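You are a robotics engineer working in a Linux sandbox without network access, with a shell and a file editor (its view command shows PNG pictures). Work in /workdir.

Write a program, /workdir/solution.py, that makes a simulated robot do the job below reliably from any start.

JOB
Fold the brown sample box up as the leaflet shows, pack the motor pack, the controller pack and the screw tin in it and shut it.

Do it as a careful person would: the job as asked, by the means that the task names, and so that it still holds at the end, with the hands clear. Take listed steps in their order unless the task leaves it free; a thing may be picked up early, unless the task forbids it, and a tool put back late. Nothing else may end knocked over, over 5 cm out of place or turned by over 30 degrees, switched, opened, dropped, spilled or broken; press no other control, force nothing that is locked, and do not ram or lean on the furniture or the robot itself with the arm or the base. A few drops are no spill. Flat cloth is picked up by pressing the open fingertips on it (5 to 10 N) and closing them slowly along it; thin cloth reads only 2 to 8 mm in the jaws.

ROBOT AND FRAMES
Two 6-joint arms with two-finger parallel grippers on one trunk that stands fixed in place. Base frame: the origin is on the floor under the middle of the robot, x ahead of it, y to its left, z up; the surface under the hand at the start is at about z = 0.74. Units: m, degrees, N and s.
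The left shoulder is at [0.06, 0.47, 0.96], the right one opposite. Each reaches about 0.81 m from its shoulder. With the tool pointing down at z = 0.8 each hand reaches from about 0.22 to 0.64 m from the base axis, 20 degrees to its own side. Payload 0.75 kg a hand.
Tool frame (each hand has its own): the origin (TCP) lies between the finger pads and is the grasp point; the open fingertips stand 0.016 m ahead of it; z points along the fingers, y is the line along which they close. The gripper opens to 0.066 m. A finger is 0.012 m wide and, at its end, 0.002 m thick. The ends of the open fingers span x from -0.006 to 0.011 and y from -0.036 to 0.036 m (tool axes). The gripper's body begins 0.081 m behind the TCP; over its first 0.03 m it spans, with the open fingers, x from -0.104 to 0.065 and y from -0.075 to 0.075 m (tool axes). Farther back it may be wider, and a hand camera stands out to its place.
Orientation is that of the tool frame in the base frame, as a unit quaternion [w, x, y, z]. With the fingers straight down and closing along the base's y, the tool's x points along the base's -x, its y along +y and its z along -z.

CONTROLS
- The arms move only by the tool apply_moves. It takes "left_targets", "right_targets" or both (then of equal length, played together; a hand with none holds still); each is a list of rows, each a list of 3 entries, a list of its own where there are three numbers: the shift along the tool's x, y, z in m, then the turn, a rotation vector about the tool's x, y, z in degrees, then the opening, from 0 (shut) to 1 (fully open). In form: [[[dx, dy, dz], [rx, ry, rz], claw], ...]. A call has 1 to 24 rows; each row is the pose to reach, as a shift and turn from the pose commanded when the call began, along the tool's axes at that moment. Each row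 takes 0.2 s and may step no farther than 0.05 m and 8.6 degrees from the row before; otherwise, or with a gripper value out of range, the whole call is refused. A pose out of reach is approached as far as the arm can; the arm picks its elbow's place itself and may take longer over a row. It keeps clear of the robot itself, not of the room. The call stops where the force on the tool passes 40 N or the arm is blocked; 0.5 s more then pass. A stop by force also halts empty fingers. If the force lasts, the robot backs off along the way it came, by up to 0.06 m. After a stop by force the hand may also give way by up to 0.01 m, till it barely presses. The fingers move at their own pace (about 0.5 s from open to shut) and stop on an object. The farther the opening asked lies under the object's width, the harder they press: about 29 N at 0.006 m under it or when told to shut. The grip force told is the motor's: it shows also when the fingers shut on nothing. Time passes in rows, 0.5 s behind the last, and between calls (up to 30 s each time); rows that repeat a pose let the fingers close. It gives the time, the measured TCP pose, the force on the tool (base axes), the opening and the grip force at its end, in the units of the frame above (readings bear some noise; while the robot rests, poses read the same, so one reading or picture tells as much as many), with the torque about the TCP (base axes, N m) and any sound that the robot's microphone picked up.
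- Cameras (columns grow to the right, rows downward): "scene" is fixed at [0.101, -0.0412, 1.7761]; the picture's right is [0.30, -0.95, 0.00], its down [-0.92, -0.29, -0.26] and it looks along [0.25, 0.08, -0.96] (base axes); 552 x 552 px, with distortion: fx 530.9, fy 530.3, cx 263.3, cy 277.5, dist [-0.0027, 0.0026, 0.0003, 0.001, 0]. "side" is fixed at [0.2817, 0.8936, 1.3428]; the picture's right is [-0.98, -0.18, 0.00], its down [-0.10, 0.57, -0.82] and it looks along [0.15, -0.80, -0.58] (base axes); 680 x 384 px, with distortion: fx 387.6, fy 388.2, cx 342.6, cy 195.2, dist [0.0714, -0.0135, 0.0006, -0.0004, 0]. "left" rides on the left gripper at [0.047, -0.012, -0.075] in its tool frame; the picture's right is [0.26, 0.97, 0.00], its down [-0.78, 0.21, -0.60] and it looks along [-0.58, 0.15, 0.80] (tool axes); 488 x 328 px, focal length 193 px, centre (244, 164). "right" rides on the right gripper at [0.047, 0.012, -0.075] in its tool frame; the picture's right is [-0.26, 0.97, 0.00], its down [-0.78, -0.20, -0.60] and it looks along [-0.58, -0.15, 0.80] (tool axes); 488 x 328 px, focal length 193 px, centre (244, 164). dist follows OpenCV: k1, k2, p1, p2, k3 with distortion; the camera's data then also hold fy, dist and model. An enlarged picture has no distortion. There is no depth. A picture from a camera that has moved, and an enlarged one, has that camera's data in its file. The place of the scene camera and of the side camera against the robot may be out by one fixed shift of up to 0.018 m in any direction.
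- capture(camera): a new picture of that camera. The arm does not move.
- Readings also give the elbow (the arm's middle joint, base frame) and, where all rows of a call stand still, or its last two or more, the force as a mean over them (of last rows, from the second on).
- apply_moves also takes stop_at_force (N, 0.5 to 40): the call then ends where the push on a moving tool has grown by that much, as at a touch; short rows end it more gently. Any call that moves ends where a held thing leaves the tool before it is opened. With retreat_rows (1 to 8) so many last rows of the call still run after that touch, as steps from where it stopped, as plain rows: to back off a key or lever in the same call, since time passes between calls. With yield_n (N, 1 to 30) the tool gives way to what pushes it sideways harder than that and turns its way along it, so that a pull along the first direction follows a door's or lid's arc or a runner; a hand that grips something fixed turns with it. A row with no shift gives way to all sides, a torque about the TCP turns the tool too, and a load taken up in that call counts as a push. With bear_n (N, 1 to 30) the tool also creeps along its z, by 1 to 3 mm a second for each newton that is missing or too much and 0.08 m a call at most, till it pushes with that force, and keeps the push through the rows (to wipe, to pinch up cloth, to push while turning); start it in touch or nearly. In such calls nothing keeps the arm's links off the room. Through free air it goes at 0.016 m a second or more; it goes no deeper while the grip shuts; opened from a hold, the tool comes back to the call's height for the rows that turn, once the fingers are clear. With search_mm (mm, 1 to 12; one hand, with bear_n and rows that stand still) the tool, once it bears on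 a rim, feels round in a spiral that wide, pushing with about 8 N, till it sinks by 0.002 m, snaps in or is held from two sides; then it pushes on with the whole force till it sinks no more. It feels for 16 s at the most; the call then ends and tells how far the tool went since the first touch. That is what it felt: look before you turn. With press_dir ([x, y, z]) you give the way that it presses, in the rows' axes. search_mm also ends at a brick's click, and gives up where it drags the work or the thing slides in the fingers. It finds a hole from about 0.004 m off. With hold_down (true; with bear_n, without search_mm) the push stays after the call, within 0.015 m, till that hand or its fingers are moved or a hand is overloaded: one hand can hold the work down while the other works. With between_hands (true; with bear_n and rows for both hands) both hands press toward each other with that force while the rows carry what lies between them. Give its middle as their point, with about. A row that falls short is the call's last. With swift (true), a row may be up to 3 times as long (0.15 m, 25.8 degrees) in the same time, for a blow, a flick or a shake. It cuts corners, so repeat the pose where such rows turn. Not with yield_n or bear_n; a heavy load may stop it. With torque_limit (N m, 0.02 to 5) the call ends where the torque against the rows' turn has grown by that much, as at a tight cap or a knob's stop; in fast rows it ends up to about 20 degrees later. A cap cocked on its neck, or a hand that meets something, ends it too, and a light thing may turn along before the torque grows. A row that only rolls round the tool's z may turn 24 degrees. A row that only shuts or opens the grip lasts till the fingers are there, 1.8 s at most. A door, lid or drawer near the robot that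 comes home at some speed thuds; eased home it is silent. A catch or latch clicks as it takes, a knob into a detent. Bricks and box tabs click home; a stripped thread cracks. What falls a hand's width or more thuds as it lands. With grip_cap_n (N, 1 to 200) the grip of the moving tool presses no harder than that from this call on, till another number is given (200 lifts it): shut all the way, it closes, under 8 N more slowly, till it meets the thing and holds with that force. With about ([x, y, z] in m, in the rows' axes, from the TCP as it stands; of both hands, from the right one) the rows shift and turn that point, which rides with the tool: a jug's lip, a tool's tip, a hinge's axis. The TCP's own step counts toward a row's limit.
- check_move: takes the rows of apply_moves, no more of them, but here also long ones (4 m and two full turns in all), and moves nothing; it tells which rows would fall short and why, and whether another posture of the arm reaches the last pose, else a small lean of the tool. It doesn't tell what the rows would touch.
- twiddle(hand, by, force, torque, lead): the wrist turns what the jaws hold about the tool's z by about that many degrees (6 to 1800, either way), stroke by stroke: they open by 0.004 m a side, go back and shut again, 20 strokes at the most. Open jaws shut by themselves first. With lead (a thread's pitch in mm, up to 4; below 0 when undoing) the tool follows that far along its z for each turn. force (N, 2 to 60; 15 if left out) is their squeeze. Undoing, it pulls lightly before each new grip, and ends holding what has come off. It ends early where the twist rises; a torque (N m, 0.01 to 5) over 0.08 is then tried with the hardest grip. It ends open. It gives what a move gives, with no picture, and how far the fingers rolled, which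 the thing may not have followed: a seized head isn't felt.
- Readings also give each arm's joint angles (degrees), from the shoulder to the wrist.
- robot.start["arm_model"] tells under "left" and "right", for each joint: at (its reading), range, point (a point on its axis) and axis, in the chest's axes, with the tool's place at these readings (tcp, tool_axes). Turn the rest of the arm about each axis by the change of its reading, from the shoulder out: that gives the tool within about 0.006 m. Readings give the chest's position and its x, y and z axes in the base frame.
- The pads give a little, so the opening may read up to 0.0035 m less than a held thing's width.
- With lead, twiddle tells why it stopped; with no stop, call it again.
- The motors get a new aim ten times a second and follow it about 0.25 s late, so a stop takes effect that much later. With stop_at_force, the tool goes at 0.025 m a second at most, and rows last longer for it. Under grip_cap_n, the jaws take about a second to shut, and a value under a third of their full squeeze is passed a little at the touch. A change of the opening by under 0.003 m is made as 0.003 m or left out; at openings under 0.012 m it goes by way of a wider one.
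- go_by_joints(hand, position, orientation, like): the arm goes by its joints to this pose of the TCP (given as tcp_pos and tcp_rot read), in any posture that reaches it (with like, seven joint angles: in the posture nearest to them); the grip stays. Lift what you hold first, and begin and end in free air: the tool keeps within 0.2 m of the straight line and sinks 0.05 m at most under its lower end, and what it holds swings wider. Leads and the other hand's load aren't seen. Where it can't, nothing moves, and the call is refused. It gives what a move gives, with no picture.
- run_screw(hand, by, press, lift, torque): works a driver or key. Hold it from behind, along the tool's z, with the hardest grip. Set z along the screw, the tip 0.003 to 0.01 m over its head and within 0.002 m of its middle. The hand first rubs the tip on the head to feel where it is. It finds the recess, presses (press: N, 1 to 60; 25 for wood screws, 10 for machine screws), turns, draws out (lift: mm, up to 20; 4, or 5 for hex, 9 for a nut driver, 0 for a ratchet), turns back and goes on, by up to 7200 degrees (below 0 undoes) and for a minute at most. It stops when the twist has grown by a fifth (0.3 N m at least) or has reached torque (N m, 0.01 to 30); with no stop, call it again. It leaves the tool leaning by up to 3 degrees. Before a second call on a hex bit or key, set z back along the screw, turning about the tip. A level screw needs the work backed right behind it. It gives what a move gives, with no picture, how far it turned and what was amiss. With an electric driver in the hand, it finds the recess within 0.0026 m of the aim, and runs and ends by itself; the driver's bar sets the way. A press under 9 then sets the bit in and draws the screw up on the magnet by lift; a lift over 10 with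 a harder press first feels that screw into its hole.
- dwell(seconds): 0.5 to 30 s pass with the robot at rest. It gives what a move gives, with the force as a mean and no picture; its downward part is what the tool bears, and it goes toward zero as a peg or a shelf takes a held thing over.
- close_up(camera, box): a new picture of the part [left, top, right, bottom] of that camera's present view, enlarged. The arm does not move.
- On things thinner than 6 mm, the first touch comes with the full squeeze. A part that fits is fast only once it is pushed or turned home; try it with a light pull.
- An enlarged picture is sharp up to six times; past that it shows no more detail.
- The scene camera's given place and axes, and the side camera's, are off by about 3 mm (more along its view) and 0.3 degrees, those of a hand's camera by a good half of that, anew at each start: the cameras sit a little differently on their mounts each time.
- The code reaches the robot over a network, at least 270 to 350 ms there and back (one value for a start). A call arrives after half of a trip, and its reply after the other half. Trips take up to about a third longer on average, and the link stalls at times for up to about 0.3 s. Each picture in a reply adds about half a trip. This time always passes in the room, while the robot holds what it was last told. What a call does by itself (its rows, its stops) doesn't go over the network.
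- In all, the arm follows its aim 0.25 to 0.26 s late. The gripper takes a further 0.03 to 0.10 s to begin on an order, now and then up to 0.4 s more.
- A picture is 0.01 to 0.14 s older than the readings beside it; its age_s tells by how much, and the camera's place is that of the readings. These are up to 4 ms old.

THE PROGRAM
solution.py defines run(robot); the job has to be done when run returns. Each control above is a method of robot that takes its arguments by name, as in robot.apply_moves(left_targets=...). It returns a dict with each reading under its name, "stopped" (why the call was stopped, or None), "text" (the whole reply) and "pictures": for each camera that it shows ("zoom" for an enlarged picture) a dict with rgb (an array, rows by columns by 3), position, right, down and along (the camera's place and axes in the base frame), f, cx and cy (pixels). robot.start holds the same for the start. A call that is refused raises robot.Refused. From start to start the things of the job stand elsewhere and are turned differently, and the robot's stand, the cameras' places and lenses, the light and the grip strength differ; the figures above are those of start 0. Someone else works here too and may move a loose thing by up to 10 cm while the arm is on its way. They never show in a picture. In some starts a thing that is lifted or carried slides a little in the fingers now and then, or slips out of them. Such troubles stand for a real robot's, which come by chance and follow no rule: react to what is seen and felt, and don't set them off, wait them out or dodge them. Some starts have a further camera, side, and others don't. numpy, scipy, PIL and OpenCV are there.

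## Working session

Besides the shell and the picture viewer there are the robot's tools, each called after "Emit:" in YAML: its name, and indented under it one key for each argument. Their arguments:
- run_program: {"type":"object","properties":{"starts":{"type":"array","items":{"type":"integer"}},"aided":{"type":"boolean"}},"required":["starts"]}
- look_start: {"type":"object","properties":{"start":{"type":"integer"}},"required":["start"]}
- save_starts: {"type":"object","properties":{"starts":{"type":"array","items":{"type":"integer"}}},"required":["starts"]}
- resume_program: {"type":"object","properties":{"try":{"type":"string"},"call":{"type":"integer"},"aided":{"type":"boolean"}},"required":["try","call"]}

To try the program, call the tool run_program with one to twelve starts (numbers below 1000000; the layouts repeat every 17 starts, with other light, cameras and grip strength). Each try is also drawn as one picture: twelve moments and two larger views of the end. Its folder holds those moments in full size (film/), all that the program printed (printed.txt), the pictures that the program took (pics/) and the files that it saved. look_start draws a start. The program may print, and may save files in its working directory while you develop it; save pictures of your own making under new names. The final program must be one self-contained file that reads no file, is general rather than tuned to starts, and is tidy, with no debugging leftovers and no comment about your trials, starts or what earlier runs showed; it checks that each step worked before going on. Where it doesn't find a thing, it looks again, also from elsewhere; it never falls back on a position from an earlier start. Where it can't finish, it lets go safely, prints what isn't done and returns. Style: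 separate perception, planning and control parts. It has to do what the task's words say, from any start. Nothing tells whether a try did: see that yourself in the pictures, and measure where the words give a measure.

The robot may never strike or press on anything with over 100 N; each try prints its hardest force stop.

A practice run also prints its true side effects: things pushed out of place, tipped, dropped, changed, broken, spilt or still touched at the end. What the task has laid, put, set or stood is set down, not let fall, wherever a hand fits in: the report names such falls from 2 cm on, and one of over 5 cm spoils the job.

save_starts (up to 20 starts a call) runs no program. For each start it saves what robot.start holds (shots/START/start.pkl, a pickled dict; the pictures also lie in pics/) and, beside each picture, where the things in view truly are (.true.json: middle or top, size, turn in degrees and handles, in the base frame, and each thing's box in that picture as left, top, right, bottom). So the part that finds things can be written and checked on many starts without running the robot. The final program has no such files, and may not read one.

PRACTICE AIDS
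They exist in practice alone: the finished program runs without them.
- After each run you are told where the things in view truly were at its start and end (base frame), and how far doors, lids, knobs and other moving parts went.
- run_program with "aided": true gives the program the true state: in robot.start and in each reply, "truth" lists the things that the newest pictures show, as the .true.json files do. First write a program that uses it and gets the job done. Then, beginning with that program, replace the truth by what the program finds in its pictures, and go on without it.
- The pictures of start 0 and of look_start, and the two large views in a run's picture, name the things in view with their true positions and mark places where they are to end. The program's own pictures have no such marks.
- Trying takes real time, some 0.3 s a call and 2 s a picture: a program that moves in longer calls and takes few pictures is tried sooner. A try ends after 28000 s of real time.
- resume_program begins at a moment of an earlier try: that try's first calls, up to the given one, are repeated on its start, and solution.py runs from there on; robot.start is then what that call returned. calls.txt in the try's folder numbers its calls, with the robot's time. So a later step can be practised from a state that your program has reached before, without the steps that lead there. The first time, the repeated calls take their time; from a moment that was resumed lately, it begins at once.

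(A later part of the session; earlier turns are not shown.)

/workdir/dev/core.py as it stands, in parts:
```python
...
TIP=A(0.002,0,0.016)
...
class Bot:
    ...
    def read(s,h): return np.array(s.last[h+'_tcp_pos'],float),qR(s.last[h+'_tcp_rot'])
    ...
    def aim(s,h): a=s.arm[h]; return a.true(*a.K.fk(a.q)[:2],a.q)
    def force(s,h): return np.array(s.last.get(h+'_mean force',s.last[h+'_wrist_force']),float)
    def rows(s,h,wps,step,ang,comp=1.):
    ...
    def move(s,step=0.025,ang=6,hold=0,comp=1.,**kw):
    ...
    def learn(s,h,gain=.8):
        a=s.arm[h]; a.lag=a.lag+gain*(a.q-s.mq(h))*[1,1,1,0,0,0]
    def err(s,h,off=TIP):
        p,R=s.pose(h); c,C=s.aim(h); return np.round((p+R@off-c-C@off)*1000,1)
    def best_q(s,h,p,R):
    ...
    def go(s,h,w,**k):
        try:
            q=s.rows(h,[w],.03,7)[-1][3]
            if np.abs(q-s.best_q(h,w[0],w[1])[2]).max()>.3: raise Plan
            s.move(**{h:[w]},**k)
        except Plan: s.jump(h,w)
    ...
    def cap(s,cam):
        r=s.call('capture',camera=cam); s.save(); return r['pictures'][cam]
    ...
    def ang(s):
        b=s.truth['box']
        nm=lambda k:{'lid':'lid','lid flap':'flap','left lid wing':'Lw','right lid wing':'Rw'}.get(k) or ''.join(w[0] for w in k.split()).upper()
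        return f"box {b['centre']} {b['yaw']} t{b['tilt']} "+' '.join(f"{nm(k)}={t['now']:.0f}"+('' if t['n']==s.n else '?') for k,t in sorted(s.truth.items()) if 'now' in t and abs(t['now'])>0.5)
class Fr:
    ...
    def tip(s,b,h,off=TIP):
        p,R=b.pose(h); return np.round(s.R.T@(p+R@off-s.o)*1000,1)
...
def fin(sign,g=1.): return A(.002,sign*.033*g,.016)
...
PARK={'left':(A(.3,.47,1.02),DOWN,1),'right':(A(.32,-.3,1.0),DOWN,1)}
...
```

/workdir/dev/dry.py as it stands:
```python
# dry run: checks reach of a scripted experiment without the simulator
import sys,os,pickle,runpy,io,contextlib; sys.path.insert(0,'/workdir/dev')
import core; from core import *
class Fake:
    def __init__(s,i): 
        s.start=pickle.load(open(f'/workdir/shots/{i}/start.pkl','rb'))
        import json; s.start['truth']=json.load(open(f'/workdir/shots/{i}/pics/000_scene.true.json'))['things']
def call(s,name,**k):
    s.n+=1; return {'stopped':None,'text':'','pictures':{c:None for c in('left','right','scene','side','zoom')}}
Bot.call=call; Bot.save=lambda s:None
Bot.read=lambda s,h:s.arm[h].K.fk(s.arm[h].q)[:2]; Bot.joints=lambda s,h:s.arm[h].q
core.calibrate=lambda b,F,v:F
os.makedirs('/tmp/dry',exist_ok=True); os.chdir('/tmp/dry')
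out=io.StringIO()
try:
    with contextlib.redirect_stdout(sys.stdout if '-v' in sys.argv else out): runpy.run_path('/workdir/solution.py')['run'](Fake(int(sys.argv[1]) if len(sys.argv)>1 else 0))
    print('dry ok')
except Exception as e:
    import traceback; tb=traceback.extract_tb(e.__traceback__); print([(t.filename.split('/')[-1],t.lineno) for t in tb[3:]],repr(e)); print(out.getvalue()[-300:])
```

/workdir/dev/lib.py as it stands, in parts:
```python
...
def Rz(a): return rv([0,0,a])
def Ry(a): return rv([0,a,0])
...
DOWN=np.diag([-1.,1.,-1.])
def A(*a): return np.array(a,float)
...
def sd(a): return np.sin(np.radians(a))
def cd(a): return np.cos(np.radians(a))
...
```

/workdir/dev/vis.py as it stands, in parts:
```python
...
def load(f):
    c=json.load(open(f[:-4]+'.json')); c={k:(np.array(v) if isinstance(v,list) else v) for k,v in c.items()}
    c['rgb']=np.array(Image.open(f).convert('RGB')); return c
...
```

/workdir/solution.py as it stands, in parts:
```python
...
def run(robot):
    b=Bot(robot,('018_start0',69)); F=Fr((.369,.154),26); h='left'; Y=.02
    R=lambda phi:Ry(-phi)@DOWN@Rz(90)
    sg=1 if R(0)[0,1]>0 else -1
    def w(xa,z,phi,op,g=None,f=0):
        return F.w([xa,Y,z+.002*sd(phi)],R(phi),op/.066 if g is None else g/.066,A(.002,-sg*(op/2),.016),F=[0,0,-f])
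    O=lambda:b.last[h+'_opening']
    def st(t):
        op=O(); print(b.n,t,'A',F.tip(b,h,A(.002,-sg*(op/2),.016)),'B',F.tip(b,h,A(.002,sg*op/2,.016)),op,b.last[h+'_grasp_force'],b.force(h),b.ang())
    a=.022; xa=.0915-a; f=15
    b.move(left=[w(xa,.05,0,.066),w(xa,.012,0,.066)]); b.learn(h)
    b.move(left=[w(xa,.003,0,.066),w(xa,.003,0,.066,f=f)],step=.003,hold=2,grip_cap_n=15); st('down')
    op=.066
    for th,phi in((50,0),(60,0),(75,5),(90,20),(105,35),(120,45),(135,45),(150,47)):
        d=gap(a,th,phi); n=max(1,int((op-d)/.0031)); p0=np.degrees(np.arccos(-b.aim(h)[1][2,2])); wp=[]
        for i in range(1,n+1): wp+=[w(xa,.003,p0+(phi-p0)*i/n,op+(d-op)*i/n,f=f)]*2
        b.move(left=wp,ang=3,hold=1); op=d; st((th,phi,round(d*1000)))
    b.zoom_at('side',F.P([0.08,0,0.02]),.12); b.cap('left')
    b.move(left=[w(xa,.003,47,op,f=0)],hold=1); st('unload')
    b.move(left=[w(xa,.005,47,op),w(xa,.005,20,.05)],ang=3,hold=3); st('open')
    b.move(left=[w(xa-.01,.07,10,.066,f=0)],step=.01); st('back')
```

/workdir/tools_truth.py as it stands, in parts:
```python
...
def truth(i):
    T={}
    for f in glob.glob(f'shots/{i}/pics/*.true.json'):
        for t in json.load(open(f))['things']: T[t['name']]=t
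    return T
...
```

Emit:
resume_program:
  try: "018_start0"
  call: 69
  aided: true

```text
start 0: the program ran to its end; ended at 175 s after 15 calls; force stops 1, the hardest at 49 N; side effects: none; picture: runs/019_start0/film.png
truly, at the start (base frame, m): brown sample box middle [0.382, 0.159, 0.741], turned 25.0 degrees; motor pack middle [0.466, -0.169, 0.751], turned -46.0 degrees; brown sample box inside top [0.381, 0.16, 0.743], turned 25.0 degrees; controller pack middle [0.306, -0.26, 0.75], turned -6.0 degrees; screw tin middle [0.634, -0.077, 0.75], turned 50.0 degrees; brown sample box left front ear middle [0.32, 0.017, 0.741], turned to -0.0 degrees (shut 90.0, open 0.0); brown sample box left side middle [0.276, 0.11, 0.741], turned to 0.0 degrees (shut 90.0, open 0.0); brown sample box front wall middle [0.424, 0.067, 0.741], turned to -0.0 degrees (shut 90.0, open 0.0); brown sample box wall top middle [0.436, 0.041, 0.741], turned to -0.0 degrees (shut 90.0, open 0.0); brown sample box inner wall middle [0.448, 0.016, 0.741], turned to -0.0 degrees (shut 90.0, open 0.0); brown sample box left back ear middle [0.234, 0.201, 0.741], turned to 0.0 degrees (shut 90.0, open 0.0); brown sample box back wall middle [0.339, 0.25, 0.741], turned to -0.0 degrees (shut 90.0, open 0.0); brown sample box right front ear middle [0.53, 0.114, 0.741], turned to -0.0 degrees (shut 90.0, open 0.0); brown sample box right side middle [0.487, 0.207, 0.741], turned to 0.0 degrees (shut 90.0, open 0.0); brown sample box right back ear middle [0.445, 0.299, 0.741], turned to 0.0 degrees (shut 90.0, open 0.0); brown sample box left lid wing middle [0.202, 0.296, 0.741], turned to 0.0 degrees (shut 90.0, open 0.0)
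truly, at the end (base frame, m): brown sample box middle [0.347, 0.133, 0.742], turned 25.0 degrees; motor pack middle [0.466, -0.169, 0.751], turned -46.0 degrees; brown sample box inside top [0.347, 0.135, 0.743], turned 25.0 degrees; controller pack middle [0.306, -0.26, 0.75], turned -6.0 degrees; screw tin middle [0.634, -0.077, 0.75], turned 50.0 degrees; brown sample box right side middle [0.447, 0.179, 0.758], turned to 42.9 degrees (shut 90.0, open 0.0); brown sample box right back ear middle [0.405, 0.27, 0.758], turned to 0.9 degrees (shut 90.0, open 0.0); brown sample box right front ear middle [0.49, 0.085, 0.758], turned to 0.0 degrees (shut 90.0, open 0.0); brown sample box back wall middle [0.305, 0.225, 0.742], turned to -0.0 degrees (shut 90.0, open 0.0); brown sample box front wall middle [0.39, 0.041, 0.742], turned to 0.2 degrees (shut 90.0, open 0.0); brown sample box right lid wing middle [0.361, 0.359, 0.742], turned to 1.4 degrees (shut 90.0, open 0.0); brown sample box wall top middle [0.401, 0.016, 0.742], turned to -0.0 degrees (shut 90.0, open 0.0); brown sample box lid middle [0.266, 0.313, 0.741], turned to 0.0 degrees (shut 90.0, open 0.0); brown sample box inner wall middle [0.412, -0.009, 0.742], turned to -0.0 degrees (shut 90.0, open 0.0); brown sample box left side middle [0.242, 0.085, 0.742], turned to 0.0 degrees (shut 90.0, open 0.0); brown sample box left back ear middle [0.2, 0.177, 0.742], turned to 0.0 degrees (shut 90.0, open 0.0)
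truly, parts that move: brown sample box left front ear turns from 90 (shut) to 0 (open) degrees: -0 at the start, -0 to -0 on the way, -0 at the end; brown sample box left side turns from 90 (shut) to 0 (open) degrees: 0 at the start, 0 to 0 on the way, 0 at the end; brown sample box front wall turns from 90 (shut) to 0 (open) degrees: -0 at the start, -0 to 1 on the way, 0.2 at the end; brown sample box wall top turns from 90 (shut) to 0 (open) degrees: -0 at the start, -0 to -0 on the way, -0 at the end; brown sample box inner wall turns from 90 (shut) to 0 (open) degrees: -0 at the start, -0 to -0 on the way, -0 at the end; brown sample box left back ear turns from 90 (shut) to 0 (open) degrees: 0 at the start, 0 to 0 on the way, 0 at the end; brown sample box back wall turns from 90 (shut) to 0 (open) degrees: -0 at the start, -0 to -0 on the way, -0 at the end; brown sample box right front ear turns from 90 (shut) to 0 (open) degrees: -0 at the start, -0 to -0 on the way, 0 at the end
STOP 70 stopped in row 10 (left hand): the force on the tool passed its limit at 49 N (the readings are from after the stop); the commanded pose is now the measured one
71 down A [68.9 21.6  7.6] B [134.8  21.5   8. ] 0.0659 0.1 [ 0.18 -0.09  1.41] box [0.366, 0.154, 0.742] 26.0 t0 FW=1 RBE=1 Rw=1 RS=22
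72 (50, 0, 55) A [69.5 22.6  4.8] B [124.3  22.6   5.2] 0.0548 0.4 [ 1.9  -0.69  0.32] box [0.356, 0.15, 0.742] 25.0 t0 FW=1 RBE=1 Rw=1 RS=22
73 (60, 0, 48) A [68.8 21.6  3.9] B [116.9  21.9   4. ] 0.0481 0.3 [ 1.87 -0.9  -0.2 ] box [0.349, 0.148, 0.742] 25.0 t0 FW=1 RBE=1 Rw=1 RS=23
74 (75, 5, 40) A [72.1 22.7  4.8] B [112.2  22.8   8.4] 0.0403 3.8 [ 4.48 -0.87  2.72] box [0.347, 0.146, 0.741] 25.0 t0 RBE=1 Rw=1 RS=30
75 (90, 20, 38) A [71.4 22.8  5.7] B [108.6  23.2  19.3] 0.0396 6.4 [ 3.91 -1.44  4.81] box [0.347, 0.146, 0.741] 25.0 t0 RBE=1 Rw=1 RS=45
76 (105, 35, 35) A [70.7 23.2  6.1] B [102.4  23.8  28.7] 0.0389 10.9 [-2.16  2.08 16.06] box [0.347, 0.146, 0.741] 25.0 t0 RBE=1 Rw=1 RS=61
77 (120, 45, 28) A [70.6 23.2  7.5] B [97.  23.6 34.5] 0.0377 12.7 [-4.08  5.29 21.37] box [0.347, 0.146, 0.741] 25.0 t0 RBE=1 Rw=1 RS=72
78 (135, 45, 15) A [70.6 22.8  7.3] B [97.  23.3 34.7] 0.0381 14.0 [-3.24  5.45 24.38] box [0.347, 0.146, 0.741] 25.0 t0 RBE=1 Rw=1 RS=72
79 (150, 47, 10) A [70.3 22.8  7.1] B [95.8 23.5 35.8] 0.0385 14.8 [-3.2   6.97 25.8 ] box [0.347, 0.146, 0.741] 25.0 t0 RBE=1 Rw=1 RS=74
82 unload A [71.6 18.5 13.3] B [92.3 19.2 36.9] 0.0314 12.7 [-4.1  5.9 15.4] box [0.349, 0.143, 0.741] 25.0 t0 RBE=1 Rw=1 RS=79
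83 open A [73.3 13.5 16.7] B [120.1  14.2  34.3] 0.05 0.0 [-0.25  0.13 -2.47] box [0.347, 0.133, 0.742] 25.0 t0 RBE=1 Rw=1 RS=43
84 back A [63.3 15.3 81. ] B [126.2  15.4  93.3] 0.064 0.0 [-0.5 -0.2 -1.9] box [0.347, 0.133, 0.742] 25.0 t0 RBE=1 Rw=1 RS=43
```

```bash
cd /workdir; ls runs | tail -3; cat runs/019_start0/calls.txt | tail -18 | cut -c1-200; python3 - <<'E'
s=open('solution.py').read()
s=s.replace("a=.022;","a=.018;").replace("b.move(left=[w(xa,.05,0,.066),w(xa,.012,0,.066)]); b.learn(h)","b.move(left=[w(xa,.07,0,.066)]); b.move(left=[w(xa,.045,0,.066)]); b.learn(h); st('above'); b.move(left=[w(xa,.01,0,.066)],step=.008); st('low')")
s=s.replace("((50,0),(60,0),(75,5)","((44,0),(52,0),(60,0),(75,5)")
open('solution.py','w').write(s)
E
python3 dev/dry.py 0
```

```text
017_start0
018_start0
019_start0
67 137.7 s capture
68 139.7 s apply_moves
69 141.4 s apply_moves
70 144.8 s apply_moves
71 148.8 s apply_moves
72 151.1 s apply_moves
73 153.0 s apply_moves
74 154.9 s apply_moves
75 157.1 s apply_moves
76 159.4 s apply_moves
77 161.7 s apply_moves
78 164.4 s apply_moves
79 165.9 s apply_moves
80 166.2 s close_up
81 166.8 s capture
82 169.0 s apply_moves
83 172.5 s apply_moves
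84 174.8 s apply_moves
dry ok
```

```bash
cd /workdir; tail -2 runs/018_start0/calls.txt; python3 - <<'E'
import pickle
for r in('018_start0',):
    st=pickle.load(open(f'runs/{r}/state.pkl','rb'))
    st={(k+1 if k>53 else k):v for k,v in st.items()}; st[54]=st[53]
    pickle.dump(st,open(f'runs/{r}/state.pkl','wb'))
E
sed -i "s/('018_start0',69)/('018_start0',70)/" solution.py; python3 dev/dry.py 0
```

```text
69 141.4 s apply_moves
70 143.4 s apply_moves
dry ok
```

Emit:
resume_program:
  try: "018_start0"
  call: 70
  aided: true

```text
start 0: the program ran to its end; ended at 179 s after 18 calls; force stops 0; side effects: none; picture: runs/020_start0/film.png
truly, at the start (base frame, m): brown sample box middle [0.382, 0.159, 0.741], turned 25.0 degrees; motor pack middle [0.466, -0.169, 0.751], turned -46.0 degrees; brown sample box inside top [0.381, 0.16, 0.743], turned 25.0 degrees; controller pack middle [0.306, -0.26, 0.75], turned -6.0 degrees; screw tin middle [0.634, -0.077, 0.75], turned 50.0 degrees; brown sample box left front ear middle [0.32, 0.017, 0.741], turned to -0.0 degrees (shut 90.0, open 0.0); brown sample box left side middle [0.276, 0.11, 0.741], turned to 0.0 degrees (shut 90.0, open 0.0); brown sample box front wall middle [0.424, 0.067, 0.741], turned to -0.0 degrees (shut 90.0, open 0.0); brown sample box wall top middle [0.436, 0.041, 0.741], turned to -0.0 degrees (shut 90.0, open 0.0); brown sample box inner wall middle [0.448, 0.016, 0.741], turned to -0.0 degrees (shut 90.0, open 0.0); brown sample box left back ear middle [0.234, 0.201, 0.741], turned to 0.0 degrees (shut 90.0, open 0.0); brown sample box back wall middle [0.339, 0.25, 0.741], turned to -0.0 degrees (shut 90.0, open 0.0); brown sample box right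 front ear middle [0.53, 0.114, 0.741], turned to -0.0 degrees (shut 90.0, open 0.0); brown sample box right side middle [0.487, 0.207, 0.741], turned to 0.0 degrees (shut 90.0, open 0.0); brown sample box right back ear middle [0.445, 0.299, 0.741], turned to 0.0 degrees (shut 90.0, open 0.0); brown sample box left lid wing middle [0.202, 0.296, 0.741], turned to 0.0 degrees (shut 90.0, open 0.0)
truly, at the end (base frame, m): brown sample box middle [0.364, 0.149, 0.742], turned 26.0 degrees; motor pack middle [0.466, -0.169, 0.751], turned -46.0 degrees; brown sample box inside top [0.363, 0.15, 0.743], turned 26.0 degrees; controller pack middle [0.306, -0.26, 0.75], turned -6.0 degrees; screw tin middle [0.634, -0.077, 0.75], turned 50.0 degrees; brown sample box right side middle [0.45, 0.19, 0.766], turned to 80.2 degrees (shut 90.0, open 0.0); brown sample box right back ear middle [0.406, 0.281, 0.766], turned to 0.0 degrees (shut 90.0, open 0.0); brown sample box right front ear middle [0.494, 0.098, 0.766], turned to 0.1 degrees (shut 90.0, open 0.0); brown sample box back wall middle [0.32, 0.24, 0.742], turned to -0.0 degrees (shut 90.0, open 0.0); brown sample box front wall middle [0.407, 0.058, 0.742], turned to 0.0 degrees (shut 90.0, open 0.0); brown sample box wall top middle [0.419, 0.032, 0.742], turned to -0.0 degrees (shut 90.0, open 0.0); brown sample box right lid wing middle [0.372, 0.375, 0.742], turned to 0.0 degrees (shut 90.0, open 0.0); brown sample box inner wall middle [0.431, 0.008, 0.742], turned to -0.0 degrees (shut 90.0, open 0.0); brown sample box lid middle [0.278, 0.327, 0.741], turned to 0.0 degrees (shut 90.0, open 0.0); brown sample box left side middle [0.259, 0.099, 0.742], turned to 0.0 degrees (shut 90.0, open 0.0); brown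 sample box left back ear middle [0.215, 0.19, 0.742], turned to 0.3 degrees (shut 90.0, open 0.0)
truly, parts that move: brown sample box left front ear turns from 90 (shut) to 0 (open) degrees: -0 at the start, -0 to -0 on the way, -0 at the end; brown sample box left side turns from 90 (shut) to 0 (open) degrees: 0 at the start, 0 to 0 on the way, 0 at the end; brown sample box front wall turns from 90 (shut) to 0 (open) degrees: -0 at the start, -0 to 0.1 on the way, 0 at the end; brown sample box wall top turns from 90 (shut) to 0 (open) degrees: -0 at the start, -0 to -0 on the way, -0 at the end; brown sample box inner wall turns from 90 (shut) to 0 (open) degrees: -0 at the start, -0 to -0 on the way, -0 at the end; brown sample box left back ear turns from 90 (shut) to 0 (open) degrees: 0 at the start, 0 to 0.3 on the way, 0.3 at the end; brown sample box back wall turns from 90 (shut) to 0 (open) degrees: -0 at the start, -0 to -0 on the way, -0 at the end; brown sample box right front ear turns from 90 (shut) to 0 (open) degrees: -0 at the start, -8.8 to 0.1 on the way, 0.1 at the end
72 above A [74.1 18.4 47.7] B [140.   18.3  48. ] 0.0659 0.0 [ 0.8 -1.4  2.5] box [0.369, 0.154, 0.742] 26.0 t0 RS=42
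73 low A [73.5 19.6  8.5] B [139.4  19.3   8.5] 0.0659 0.1 [ 0.7 -1.8  1.2] box [0.369, 0.154, 0.742] 26.0 t0 RS=42
74 down A [73.8 19.4  3.3] B [139.7  19.4   3.3] 0.0659 0.0 [ 1.29 -0.75 24.08] box [0.369, 0.154, 0.741] 26.0 t0 RS=42
75 (44, 0, 55) A [74.2 19.7  3.3] B [128.6  19.8   3.5] 0.0544 0.1 [ 3.5  -1.9  12.71] box [0.369, 0.155, 0.741] 26.0 t0 RS=42
76 (52, 0, 50) A [75.3 19.8  3.2] B [124.9  20.    3.4] 0.0496 1.0 [ 4.98 -1.59 12.56] box [0.369, 0.155, 0.741] 26.0 t0 RS=46
77 (60, 0, 44) A [76.2 20.1  3.3] B [121.3  20.4   3.7] 0.0451 0.2 [ 5.91 -2.12 11.96] box [0.369, 0.155, 0.741] 26.0 t0 RS=52
78 (75, 5, 36) A [76.9 20.5  3.1] B [113.   20.7   6.6] 0.0363 0.1 [ 5.91 -2.43 11.75] box [0.369, 0.155, 0.741] 26.0 t0 RS=67
79 (90, 20, 34) A [76.3 21.   3.7] B [110.   21.3  16.1] 0.0359 0.0 [ 6.16 -2.59 11.5 ] box [0.369, 0.155, 0.741] 26.0 t0 RS=81
80 (105, 35, 31) A [76.2 22.   3.7] B [101.8  22.1  21.8] 0.0314 0.0 [ 1.75  0.   21.2 ] box [0.368, 0.155, 0.741] 26.0 t0 RS=98
81 (120, 45, 25) A [76.  22.4  3.9] B [91.9 22.4 19.9] 0.0226 0.2 [ 0.64 -0.4  20.62] box [0.368, 0.155, 0.741] 26.0 t0 RS=117
82 (135, 45, 12) A [76.3 22.4  4. ] B [83.8 22.3 11.6] 0.0107 2.5 [ 1.09 -0.09 20.19] box [0.368, 0.155, 0.741] 26.0 t0 RBE=-1 RFE=-1 RS=135
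83 (150, 47, 8) A [76.4 22.5  4. ] B [83.  22.4 11.1] 0.0096 9.2 [ 1.2  -0.05 21.3 ] box [0.368, 0.155, 0.741] 26.0 t0 RBE=-8 RFE=-8 RS=138
86 unload A [76.  22.5  4.2] B [82.5 22.4 11.3] 0.0096 9.1 [-0.4  3.4  7.4] box [0.368, 0.155, 0.741] 26.0 t0 RBE=-9 RFE=-9 RS=138
87 open A [74.2 20.1  5.5] B [121.4  20.4  22.8] 0.0503 0.0 [-0.47 -0.08 -2.58] box [0.364, 0.149, 0.742] 26.0 t0 RS=80
88 back A [63.6 19.1 68.2] B [128.5  19.   79.8] 0.0659 0.0 [-0.7 -0.9 -2.9] box [0.364, 0.149, 0.742] 26.0 t0 RS=80
```

```bash
cd /workdir; python3 - <<'E'
import pickle,json,numpy as np
s=pickle.load(open('shots/0/start.pkl','rb'))
print(s['arm_model']['left']['range'],s['arm_model']['right']['range'])
print(s.keys())
E
cat > dev/sk.py <<'E'
from core import *
from scipy.optimize import least_squares
PIV={'box':(0,0),'left side':(-.0915,0),'right side':(.0915,0),'front wall':(0,-.0765),'back wall':(0,.0765)}
def tframe(b):
    P=[];Q=[]
    for k,v in PIV.items():
        t=b.truth.get(k)
        if t and t['n']==b.n: P.append(v); Q.append((t['centre'] if k=='box' else t['pivot'])[:2])
    P=np.array(P);Q=np.array(Q); y0=b.truth['box']['yaw']
    f=lambda x:np.r_[(P@Rz(x[2])[:2,:2].T+x[:2]-Q).ravel()/.0003,(x[2]-y0)/.3]
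    x=least_squares(f,[*Q[0],y0]).x; return Fr(x[:2],x[2])
def locate(b):
    b.cap('scene'); F=b.mem['F']=tframe(b); print(b.n,'frame',F.o[:2].round(4),round(F.yaw,1),b.ang()); return F
def feasible(b,h,wps):
    a=b.arm[h]; keep=a.q
    try:
        a.q=b.best_q(h,wps[0][0],wps[0][1])[2]; r=b.rows(h,wps,.02,6); q=np.array([x[3] for x in r])
        return np.degrees(np.minimum(q-a.K.lim[:,0],a.K.lim[:,1]-q)).min(),np.degrees(np.abs(np.diff(q,axis=0)).sum())
    except Plan as e: return -1,0
    finally: a.q=keep
def up(w,dz,g=None): return (w[0]+[0,0,dz],w[1],w[2] if g is None else g,np.zeros(3))
def travel(b,h,w,clear=.09):
    p,R=b.aim(h); z=.74+clear+.016
    if p[2]<z-.002: b.move(**{h:[(A(p[0],p[1],z),R,None,np.zeros(3))]})
    b.go(h,up(w,max(0,z-w[0][2])),step=.033)
def park(b,h): travel(b,h,PARK[h])
# ---------------------------------------------------------------- items
def grasp_R(az,tilt):
    """closing axis horizontal, hand camera toward azimuth az+180, fingers leaning toward az"""
    return Rz(az)@Ry(-tilt)@DOWN
def pick(b,h,c,az,tilt,width):
    R=grasp_R(az,tilt); z=.005+.007*abs(sd(tilt)); back=A(cd(az),sd(az),0)*np.tan(np.radians(tilt))*(.011-z)
    w=(A(c[0],c[1],.74+z)+back-R@TIP,R,1.,np.zeros(3)); b.arm[h].off=TIP
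    travel(b,h,w); b.move(**{h:[up(w,.035)]}); b.learn(h); b.move(**{h:[w]},step=.01)
    b.move(**{h:[(None,None,0.)]},hold=6,grip_cap_n=14); print(b.n,'pick',b.last[h+'_opening'],b.last[h+'_grasp_force'],b.err(h))
    return w[0]-A(c[0],c[1],.74),R
def place(b,h,held,c,turn,floor=0.,lift=.03,opening=1.):
    d,R=held; w=(A(c[0],c[1],.74+floor)+Rz(turn)@d,Rz(turn)@R,None,np.zeros(3))
    p,R0=b.aim(h); b.move(**{h:[(p+[0,0,lift],R0)]},step=.015); b.move(**{h:[up(w,p[2]+lift-w[0][2])]}); print(b.n,'carry',b.last[h+'_opening'],b.force(h),b.err(h))
    b.move(**{h:[up(w,.01),(w[0],w[1],None,A(0,0,-3))]},step=.008,hold=1); print(b.n,'set',b.force(h),b.err(h))
    b.move(**{h:[(None,None,opening)]},hold=3,grip_cap_n=200); b.move(**{h:[up(w,.07)]},step=.015)
# ---------------------------------------------------------------- blank
def drag(b,F,G,at=(0,.03),h='left',f=12):
    best=None
    for roll in(0,90,-90,180):
        path=[Fr(F.o[:2]+(G.o[:2]-F.o[:2])*t,F.yaw+(G.yaw-F.yaw)*t).w([*at,.003],DOWN@Rz(roll),1.,F=[0,0,-f]) for t in np.linspace(0,1,5)]
        if feasible(b,h,path)[0]>3: best=path; break
    b.arm[h].off=TIP; w=best[0]
    travel(b,h,w); b.move(**{h:[up(w,.012)]}); b.learn(h); b.move(**{h:[up(w,0),w]},step=.004,hold=1)
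    b.move(**{h:best[1:]},step=.01,ang=2.5,hold=1); print(b.n,'dragged',b.force(h),b.err(h),b.ang())
    b.move(**{h:[up(best[-1],0),up(best[-1],.008)]},step=.002); b.move(**{h:[up(best[-1],.06)]})
def gap(a,th,phi,L):
    A_=A(-a,.0015+.002*sd(phi)); y=A(cd(phi),sd(phi)); z=A(sd(phi),-cd(phi)); n=A(sd(th),-cd(th)); C=L*A(cd(th),sd(th))+.0015*n
    if th-phi<90 and (C-A_)@z<0: return (C-A_)@y
    return (.0015-n@A_)/(n@y)
class Fold:
    def __init__(s,b,h,F,hinge,az,L,a,flip=None):
        s.b,s.h,s.F,s.H,s.az,s.L,s.a=b,h,F,A(*hinge,0),az,L,a
        opts=[]
        for s.sg in((1,-1) if flip is None else (flip,)):
            opts.append((feasible(b,h,[up(s.w(-3,.066),.09),s.w(-3,.066),s.w(47,.05),s.w(47,.01)]),s.sg))
        print('fold options',opts); s.sg=max(opts,key=lambda o:min(o[0][0],15)-o[0][1]*.01)[1]
    def w(s,phi,op,claw=None,f=0,a=None):
        R=Rz(s.az)@Ry(-phi)@DOWN@Rz(90*s.sg); a=s.a if a is None else a
        return s.F.w(s.H+Rz(s.az)@A(-a,0,.003+.002*max(0,sd(phi))),R,(op if claw is None else claw)/.066,A(.002,-s.sg*op/2,.016),F=[0,0,-f])
    def mv(s,wp,**k): return s.b.move(**{s.h:wp},**k)
    def op(s): return s.b.last[s.h+'_opening']
    def st(s,t):
        b=s.b; op=s.op(); loc=lambda o:(Rz(-s.az)@(s.F.tip(b,s.h,o)-s.H*1000)).round(1)
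        print(b.n,t,'A',loc(A(.002,-s.sg*op/2,.016)),'op',op,b.last[s.h+'_grasp_force'],b.force(s.h).round(),b.ang())
    def land(s,phi=-3,f=20):
        b=s.b; b.arm[s.h].off=fin(-s.sg); w=s.w(phi,.066)
        travel(b,s.h,w); s.mv([up(w,.01)],step=.02); b.learn(s.h); s.mv([w,s.w(phi,.066,f=f)],step=.003,hold=1); s.st('down')
    def lift(s,roll=44,f=20):
        a,L=s.a,s.L
        s.mv([s.w(-3,a+L-.001,0,f)],hold=6,grip_cap_n=6); s.st('pinch'); wp=[]
        for th in np.r_[np.arange(1,10,1.),np.arange(10,90,2.5)]:
            x,z=a+L*cd(th),L*sd(th)-.003; phi=np.degrees(np.arctan2(z,x))
            if phi>roll or th-phi>24: break
            wp.append(s.w(phi,np.hypot(x,z)-.001,0,f)); s.phi,s.th=phi,th
        s.mv(wp,ang=3); s.st(('lift',s.th))
    def back(s,f=12,phi=0):
        op=s.op(); n=max(1,int((.066-op)/.006))
        s.mv([s.w(s.phi+(phi-s.phi)*max(0,(i/n-.3)/.7 if op<.03 else 0),op+(.066-op)*i/n,f=f) for i in range(1,n+1)]+[s.w(phi,.066,f=f)],ang=5,hold=1); s.phi=phi; s.st('back')
    def turn(s,th0,f=20,roll=45):
        a,L=s.a,s.L; g0=gap(a,th0,0,L); hh=L*sd(th0)-.003; path=[]
        for th in np.arange(th0,120,3.):
            x,z=a+L*cd(th),L*sd(th)-.003; op=np.sqrt(x*x+z*z-hh*hh); phi=np.degrees(np.arctan2(z,x)-np.arctan2(hh,op))
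            if phi>roll: break
            path.append((phi,op,th))
        claw=path[-1][1]-.004
        s.mv([s.w(0,g0,claw,f)],hold=5,grip_cap_n=5); s.st('grip')
        s.mv([s.w(p,o,claw,f) for p,o,t in path],ang=3); s.phi,_,s.th=path[-1]; s.st(('turn',s.th))
    def over(s,th0,th1,roll=47,f=14):
        op=s.op(); end=gap(s.a,th1,roll,s.L); wp=[]; p0=s.phi
        for th in np.arange(th0,th1+.1,.5):
            phi=np.clip(th-65,p0,roll); d=gap(s.a,th,phi,s.L)
            if op-d>=.0031 and d-end>.002 or th>th1-.3: op=d; wp+=[s.w(phi,op,f=f)]*2; s.phi=phi
            elif phi-s.phi>4: wp+=[s.w(phi,op,f=f)]; s.phi=phi
        s.mv(wp,ang=5,hold=2,grip_cap_n=10); s.st(('over',th1,round(end,4)))
    def leave(s):
        w=s.w(s.phi,.066); s.mv([w,up(w,.008)],step=.002); s.mv([up(w,.07)]); s.st('left')
E
cat > solution.py <<'E'
import sys; sys.path.insert(0,'/workdir/dev')
from sk import *
def run(robot):
    b=Bot(robot,('008_start0',31)); F=locate(b)
    held=pick(b,'right',(.466,-.169),44,0,.052); place(b,'right',held,(.52,-.26),-44); park(b,'right')
    drag(b,F,Fr((.36,.03),0)); F=locate(b)
    f=Fold(b,'left',F,(.0915,.03),0,.0493,.0135)
    f.land(); f.lift(); f.back(); f.turn(27); f.over(f.th,135); f.back(); f.leave(); F=locate(b)
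    drag(b,F,Fr((.39,.03),0),at=(-.01,.03)); F=locate(b)
    f=Fold(b,'left',F,(-.0915,.03),180,.0493,.0135)
    f.land(); f.lift(); f.back(); f.turn(27); f.over(f.th,135); f.back(); f.leave(); F=locate(b)
E
python3 - <<'E'
s=open('/workdir/dev/dry.py').read()
s=s.replace("    s.n+=1; return","    s.n+=1\n    for t in s.truth.values(): t['n']=s.n\n    return")
s=s.replace("os.makedirs(","import sk\n_d=sk.drag\ndef drag(b,F,G,**k):\n    _d(b,F,G,**k); b.mem['F']=G\nsk.drag=drag; sk.locate=lambda b:b.mem['F']\nos.makedirs(")
open('/workdir/dev/dry.py','w').write(s)
E
python3 dev/dry.py 0 -v | cut -c1-100 | grep -E "options|dry|\[\("
```

```text
[[-175.0, 175.0], [-104.0, 70.0], [0.0, 0.0], [2.0, 178.0], [-175.0, 175.0], [-105.0, 126.0], [-175.0, 175.0]] [[-175.0, 175.0], [-104.0, 70.0], [0.0, 0.0], [2.0, 178.0], [-175.0, 175.0], [-105.0, 126.0], [-175.0, 175.0]]
dict_keys(['stopped', 'text', 'clock', 'left_tcp_pos', 'left_tcp_rot', 'left_wrist_force', 'left_wrist_torque', 'left_opening', 'left_grasp_force', 'left_joint angles', 'left_elbow', 'right_tcp_pos', 'right_tcp_rot', 'right_wrist_force', 'right_wrist_torque', 'right_opening', 'right_grasp_force', 'right_joint angles', 'right_elbow', 'chest position', 'chest axes', 'pictures', 'arm_model'])
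fold options [((np.float64(3.6742957826238736), np.float64(300.107334198905)), 1), ((-1, 0), -1)]
fold options [((np.float64(1.3949044101273527), np.float64(238.0573042311861)), 1), ((-1, 0), -1)]
dry ok
```

```bash
cd /workdir; cat > /tmp/a.py <<'E'
import sys; sys.path.insert(0,'/workdir/dev')
from sk import *
class B(Bot):
    def __init__(s): s.arm,s.mem,s.truth=pickle.loads(pickle.load(open('/workdir/runs/008_start0/state.pkl','rb'))[31])
b=B()
for h in HANDS:
 for c,H,az in(((.36,.03),(.0915,.03),0),((.39,.03),(-.0915,.03),180),((.39,.03),(-.0915,-.03),180)):
  for sg in(1,-1):
    f=Fold.__new__(Fold); f.b,f.h,f.F,f.H,f.az,f.L,f.a,f.sg=b,h,Fr(c,0),A(*H,0),az,.0493,.0135,sg
    o=[]
    for ph,op in((-3,.066),(20,.05),(47,.05),(47,.01)):
        w=f.w(ph,op)
        try: o.append(np.degrees(b.best_q(h,w[0],w[1])[2]).round().astype(int).tolist())
        except Plan: o.append(None)
    print(h,H,sg,o)
E
python3 /tmp/a.py
```

```text
left (0.0915, 0.03) 1 [[44, 66, 37, 4, 79, -45], [51, 50, 70, -19, 49, -24], [59, 48, 87, -68, 43, 25], [61, 49, 88, -70, 43, 29]]
left (0.0915, 0.03) -1 [[43, 65, 40, 4, 78, 135], [50, 50, 71, -19, 49, 156], [59, 47, 88, -69, 43, -154], [60, 48, 89, -71, 43, -150]]
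left (-0.0915, 0.03) 1 [[62, 39, 93, -2, 48, 157], [53, 47, 77, 19, 70, 137], [45, 64, 51, 34, 100, 133], None]
left (-0.0915, 0.03) -1 [[62, 39, 92, -2, 48, -23], [53, 47, 76, 19, 70, -42], [46, 65, 50, 34, 101, -46], None]
left (-0.0915, -0.03) 1 [[65, 47, 76, -2, 57, 160], [56, 57, 57, 19, 79, 143], None, None]
left (-0.0915, -0.03) -1 [[65, 48, 74, -2, 57, -20], [57, 57, 56, 19, 79, -36], None, None]
right (0.0915, 0.03) 1 [None, None, [67, 67, 45, 126, -59, 3], [68, 67, 47, 124, -58, 6]]
right (0.0915, 0.03) -1 [None, None, None, None]
right (-0.0915, 0.03) 1 [[70, 60, 51, -6, 68, -18], None, None, None]
right (-0.0915, 0.03) -1 [[69, 59, 53, -6, 67, 162], None, None, None]
right (-0.0915, -0.03) 1 [[67, 48, 75, -6, 56, -20], [58, 57, 56, 14, 78, -35], None, None]
right (-0.0915, -0.03) -1 [[67, 47, 76, -6, 55, 160], [58, 56, 58, 15, 77, 144], None, None]
```

```bash
cd /workdir; cat > solution.py <<'E'
import sys; sys.path.insert(0,'/workdir/dev')
from sk import *
def run(robot):
    b=Bot(robot,('008_start0',31)); F=locate(b)
    held=pick(b,'right',(.466,-.169),44,0,.052); place(b,'right',held,(.52,-.26),-44); park(b,'right')
    drag(b,F,Fr((.38,.10),12)); F=locate(b)
    f=Fold(b,'left',F,(.0915,.02),0,.0493,.0135)
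    f.land(); f.lift(); f.back(); f.turn(27); f.over(f.th,135); f.back(); f.leave(); F=locate(b)
    f=Fold(b,'left',F,(-.0915,.02),180,.0493,.0135)
    f.land(); f.lift(); f.back(); f.turn(27); f.over(f.th,135); f.back(); f.leave(); F=locate(b)
E
python3 dev/dry.py 0 -v | cut -c1-100 | grep -E "options|dry|\[\("
```

```text
fold options [((np.float64(16.30793732868791), np.float64(272.43870984236844)), 1), ((-1, 0), -1)]
fold options [((np.float64(5.888097378817341), np.float64(223.49371732549753)), 1), ((np.float64(14.
dry ok
```

Emit:
resume_program:
  try: "008_start0"
  call: 31
  aided: true

```text
start 0: the program ran to its end; ended at 192 s after 50 calls; force stops 0; side effects: none; picture: runs/021_start0/film.png
truly, at the start (base frame, m): brown sample box middle [0.382, 0.159, 0.741], turned 25.0 degrees; motor pack middle [0.466, -0.169, 0.751], turned -46.0 degrees; brown sample box inside top [0.381, 0.16, 0.743], turned 25.0 degrees; controller pack middle [0.306, -0.26, 0.75], turned -6.0 degrees; screw tin middle [0.634, -0.077, 0.75], turned 50.0 degrees; brown sample box left front ear middle [0.32, 0.017, 0.741], turned to -0.0 degrees (shut 90.0, open 0.0); brown sample box left side middle [0.276, 0.11, 0.741], turned to 0.0 degrees (shut 90.0, open 0.0); brown sample box front wall middle [0.424, 0.067, 0.741], turned to -0.0 degrees (shut 90.0, open 0.0); brown sample box wall top middle [0.436, 0.041, 0.741], turned to -0.0 degrees (shut 90.0, open 0.0); brown sample box inner wall middle [0.448, 0.016, 0.741], turned to -0.0 degrees (shut 90.0, open 0.0); brown sample box left back ear middle [0.234, 0.201, 0.741], turned to 0.0 degrees (shut 90.0, open 0.0); brown sample box back wall middle [0.339, 0.25, 0.741], turned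 to -0.0 degrees (shut 90.0, open 0.0); brown sample box right front ear middle [0.53, 0.114, 0.741], turned to -0.0 degrees (shut 90.0, open 0.0); brown sample box right side middle [0.487, 0.207, 0.741], turned to 0.0 degrees (shut 90.0, open 0.0); brown sample box right back ear middle [0.445, 0.299, 0.741], turned to 0.0 degrees (shut 90.0, open 0.0); brown sample box left lid wing middle [0.202, 0.296, 0.741], turned to 0.0 degrees (shut 90.0, open 0.0)
truly, at the end (base frame, m): brown sample box middle [0.396, 0.107, 0.742], turned 20.0 degrees; motor pack middle [0.52, -0.263, 0.751], turned -90.0 degrees; brown sample box inside top [0.395, 0.109, 0.743], turned 20.0 degrees; controller pack middle [0.306, -0.26, 0.75], turned -6.0 degrees; screw tin middle [0.634, -0.077, 0.75], turned 50.0 degrees; brown sample box left side middle [0.287, 0.066, 0.742], turned to 0.7 degrees (shut 90.0, open 0.0); brown sample box left back ear middle [0.252, 0.161, 0.742], turned to 0.1 degrees (shut 90.0, open 0.0); brown sample box left front ear middle [0.323, -0.03, 0.742], turned to 0.1 degrees (shut 90.0, open 0.0); brown sample box back wall middle [0.36, 0.202, 0.742], turned to 0.0 degrees (shut 90.0, open 0.0); brown sample box front wall middle [0.431, 0.012, 0.742], turned to 0.1 degrees (shut 90.0, open 0.0); brown sample box left lid wing middle [0.227, 0.258, 0.742], turned to 0.0 degrees (shut 90.0, open 0.0); brown sample box wall top middle [0.441, -0.014, 0.742], turned to -0.0 degrees (shut 90.0, open 0.0); brown sample box inner wall middle [0.45, -0.04, 0.742], turned to -0.0 degrees (shut 90.0, open 0.0); brown sample box lid middle [0.327, 0.292, 0.742], turned to -0.0 degrees (shut 90.0, open 0.0); brown sample box right side middle [0.5, 0.146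, 0.755], turned to 34.2 degrees (shut 90.0, open 0.0); brown sample box right back ear middle [0.465, 0.24, 0.755], turned to 0.0 degrees (shut 90.0, open 0.0)
truly, parts that move: brown sample box left front ear turns from 90 (shut) to 0 (open) degrees: -0 at the start, -0 to 0.1 on the way, 0.1 at the end; brown sample box left side turns from 90 (shut) to 0 (open) degrees: 0 at the start, 0 to 1.1 on the way, 0.7 at the end; brown sample box front wall turns from 90 (shut) to 0 (open) degrees: -0 at the start, -0 to 0.1 on the way, 0.1 at the end; brown sample box wall top turns from 90 (shut) to 0 (open) degrees: -0 at the start, -0 to -0 on the way, -0 at the end; brown sample box inner wall turns from 90 (shut) to 0 (open) degrees: -0 at the start, -0 to -0 on the way, -0 at the end; brown sample box left back ear turns from 90 (shut) to 0 (open) degrees: 0 at the start, 0 to 0.1 on the way, 0.1 at the end; brown sample box back wall turns from 90 (shut) to 0 (open) degrees: -0 at the start, -0 to -0 on the way, 0 at the end; brown sample box right front ear turns from 90 (shut) to 0 (open) degrees: -0 at the start, -0 to -0 on the way, 0 at the end
0 
36 pick 0.0507 13.5 [ 0.1  0.  -1.8]
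38 carry 0.0507 [-4.3 -2.3  0.4] [ 0.7 -1.  -0.4]
39 set [ 1.1 -0.1  7.6] [ 0.1 -2.4 -1.7]
47 dragged [-1.3  8.4 19.8] [12.1 13.5  0.7] box [0.393, 0.116, 0.741] 21.0 t0 
50 frame [0.3904 0.109 ] 20.3 box [0.39, 0.109, 0.742] 20.0 t0 
fold options [((np.float64(18.84604232271508), np.float64(249.46696836001922)), 1), ((-1, 0), -1)]
54 down A [-11.6   3.4   3.7] op 0.0651 0.2 [-8.  4. 31.] box [0.39, 0.109, 0.742] 20.0 t0 
55 pinch A [-9.2  3.4  3.8] op 0.0607 7.8 [ 2.  1. 19.] box [0.392, 0.11, 0.741] 21.0 t0 
57 ('lift', np.float64(57.5)) A [-1.2  6.8  3.8] op 0.0 4.2 [ 1. -3. 13.] box [0.399, 0.113, 0.741] 21.0 t0 RS=6
58 back A [-6.5  4.8  3.6] op 0.0659 0.0 [-3.  5. 20.] box [0.394, 0.11, 0.741] 21.0 t0 RS=6
59 grip A [-6.5  5.   3.7] op 0.0585 3.9 [ 5. -0. 18.] box [0.394, 0.11, 0.741] 21.0 t0 RS=6
60 ('turn', np.float64(84.0)) A [-7.   5.6  4.2] op 0.0525 5.9 [-0.  4. 28.] box [0.393, 0.109, 0.741] 21.0 t0 RS=60
62 ('over', 135, np.float64(0.0103)) A [-7.3  5.2  3.9] op 0.0522 7.8 [ 1.  6. 33.] box [0.393, 0.109, 0.741] 21.0 t0 RS=64
63 back A [-7.2  3.5  3.7] op 0.0659 0.1 [-3.  5. 21.] box [0.393, 0.109, 0.741] 21.0 t0 RS=34
65 left A [-10.7   1.1  71.9] op 0.0659 0.0 [ 1. -0. -2.] box [0.394, 0.108, 0.742] 21.0 t0 RS=34
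66 frame [0.3936 0.108 ] 21.1 box [0.394, 0.108, 0.742] 21.0 t0 RS=34
fold options [((-1, 0), 1), ((np.float64(15.462939062626557), np.float64(212.8473716126876)), -1)]
70 down A [-12.1   0.8   2.9] op 0.0655 0.1 [ 3. -2. 26.] box [0.394, 0.108, 0.741] 21.0 t0 RS=34
71 pinch A [-9.5  1.   2.8] op 0.0625 5.5 [-2. -3. 27.] box [0.391, 0.107, 0.741] 21.0 t0 RS=34
73 ('lift', np.float64(57.5)) A [ 5.6 -9.   4.2] op 0.0 22.5 [-3.  1.  7.] box [0.376, 0.108, 0.741] 20.0 t0 RS=34
74 back A [-10.3  -0.4   3. ] op 0.0655 0.0 [ 1. -3.  8.] box [0.395, 0.107, 0.741] 21.0 t0 RS=34
75 grip A [-10.   -0.4   2.8] op 0.057 6.2 [-2.  0. 22.] box [0.394, 0.107, 0.741] 21.0 t0 LS=1 RS=34
76 ('turn', np.float64(84.0)) A [-10.1  -0.2   4.5] op 0.0392 0.0 [-3.  2. 24.] box [0.394, 0.107, 0.741] 21.0 t0 LS=1 RS=34
77 ('over', 135, np.float64(0.0103)) A [-8.9 -0.6  4.3] op 0.01 0.0 [-4.  3. 21.] box [0.393, 0.106, 0.741] 20.0 t0 LS=1 RS=34
78 back A [-11.7  -0.1   3. ] op 0.0659 0.1 [ 2. -3. 10.] box [0.396, 0.107, 0.741] 20.0 t0 LS=1 RS=34
80 left A [-11.8   1.6  73.1] op 0.0659 0.1 [ 0.  0. -2.] box [0.396, 0.107, 0.742] 20.0 t0 LS=1 RS=34
81 frame [0.3956 0.107 ] 20.3 box [0.396, 0.107, 0.742] 20.0 t0 LS=1 RS=34
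```

```bash
cd /workdir; python3 - <<'E'
s=open('dev/sk.py').read()
s=s.replace("""'op',op,b.last""","""'B',loc(A(.002,s.sg*op/2,.016)),'op',op,b.last""")
open('dev/sk.py','w').write(s)
E
cat > solution.py <<'E'
import sys; sys.path.insert(0,'/workdir/dev')
from sk import *
def run(robot):
    b=Bot(robot,('021_start0',66)); F=b.mem['F']
    f=Fold(b,'left',F,(-.0915,.02),180,.0493,.0135); h='left'
    f.land(phi=0,f=12)
    for ph in(-1.5,-3,-4.5,-6,-4.5,-3.5): f.mv([f.w(ph,.066,f=12)],ang=.8); f.st(ph)
    f.mv([f.w(-3.5,.066,f=20)]); f.st('press')
    a,L=f.a,f.L
    f.mv([f.w(-3.5,a+L-.001,0,20)],hold=5,grip_cap_n=6); f.st('pinch'); b.cap('left')
    for t0,t1,d in((0,4,.6),(4,10,1),(10,20,2.5),(20,35,2.5)):
        wp=[]
        for th in np.arange(t0+d,t1+.01,d):
            x,z=a+L*cd(th),L*sd(th)-.0035; wp.append(f.w(np.degrees(np.arctan2(z,x)),np.hypot(x,z)-.001,0,20))
        f.mv(wp,ang=3); f.st(t1)
        if f.op()<.045: break
E
python3 dev/dry.py 0
```

```text
dry ok
```

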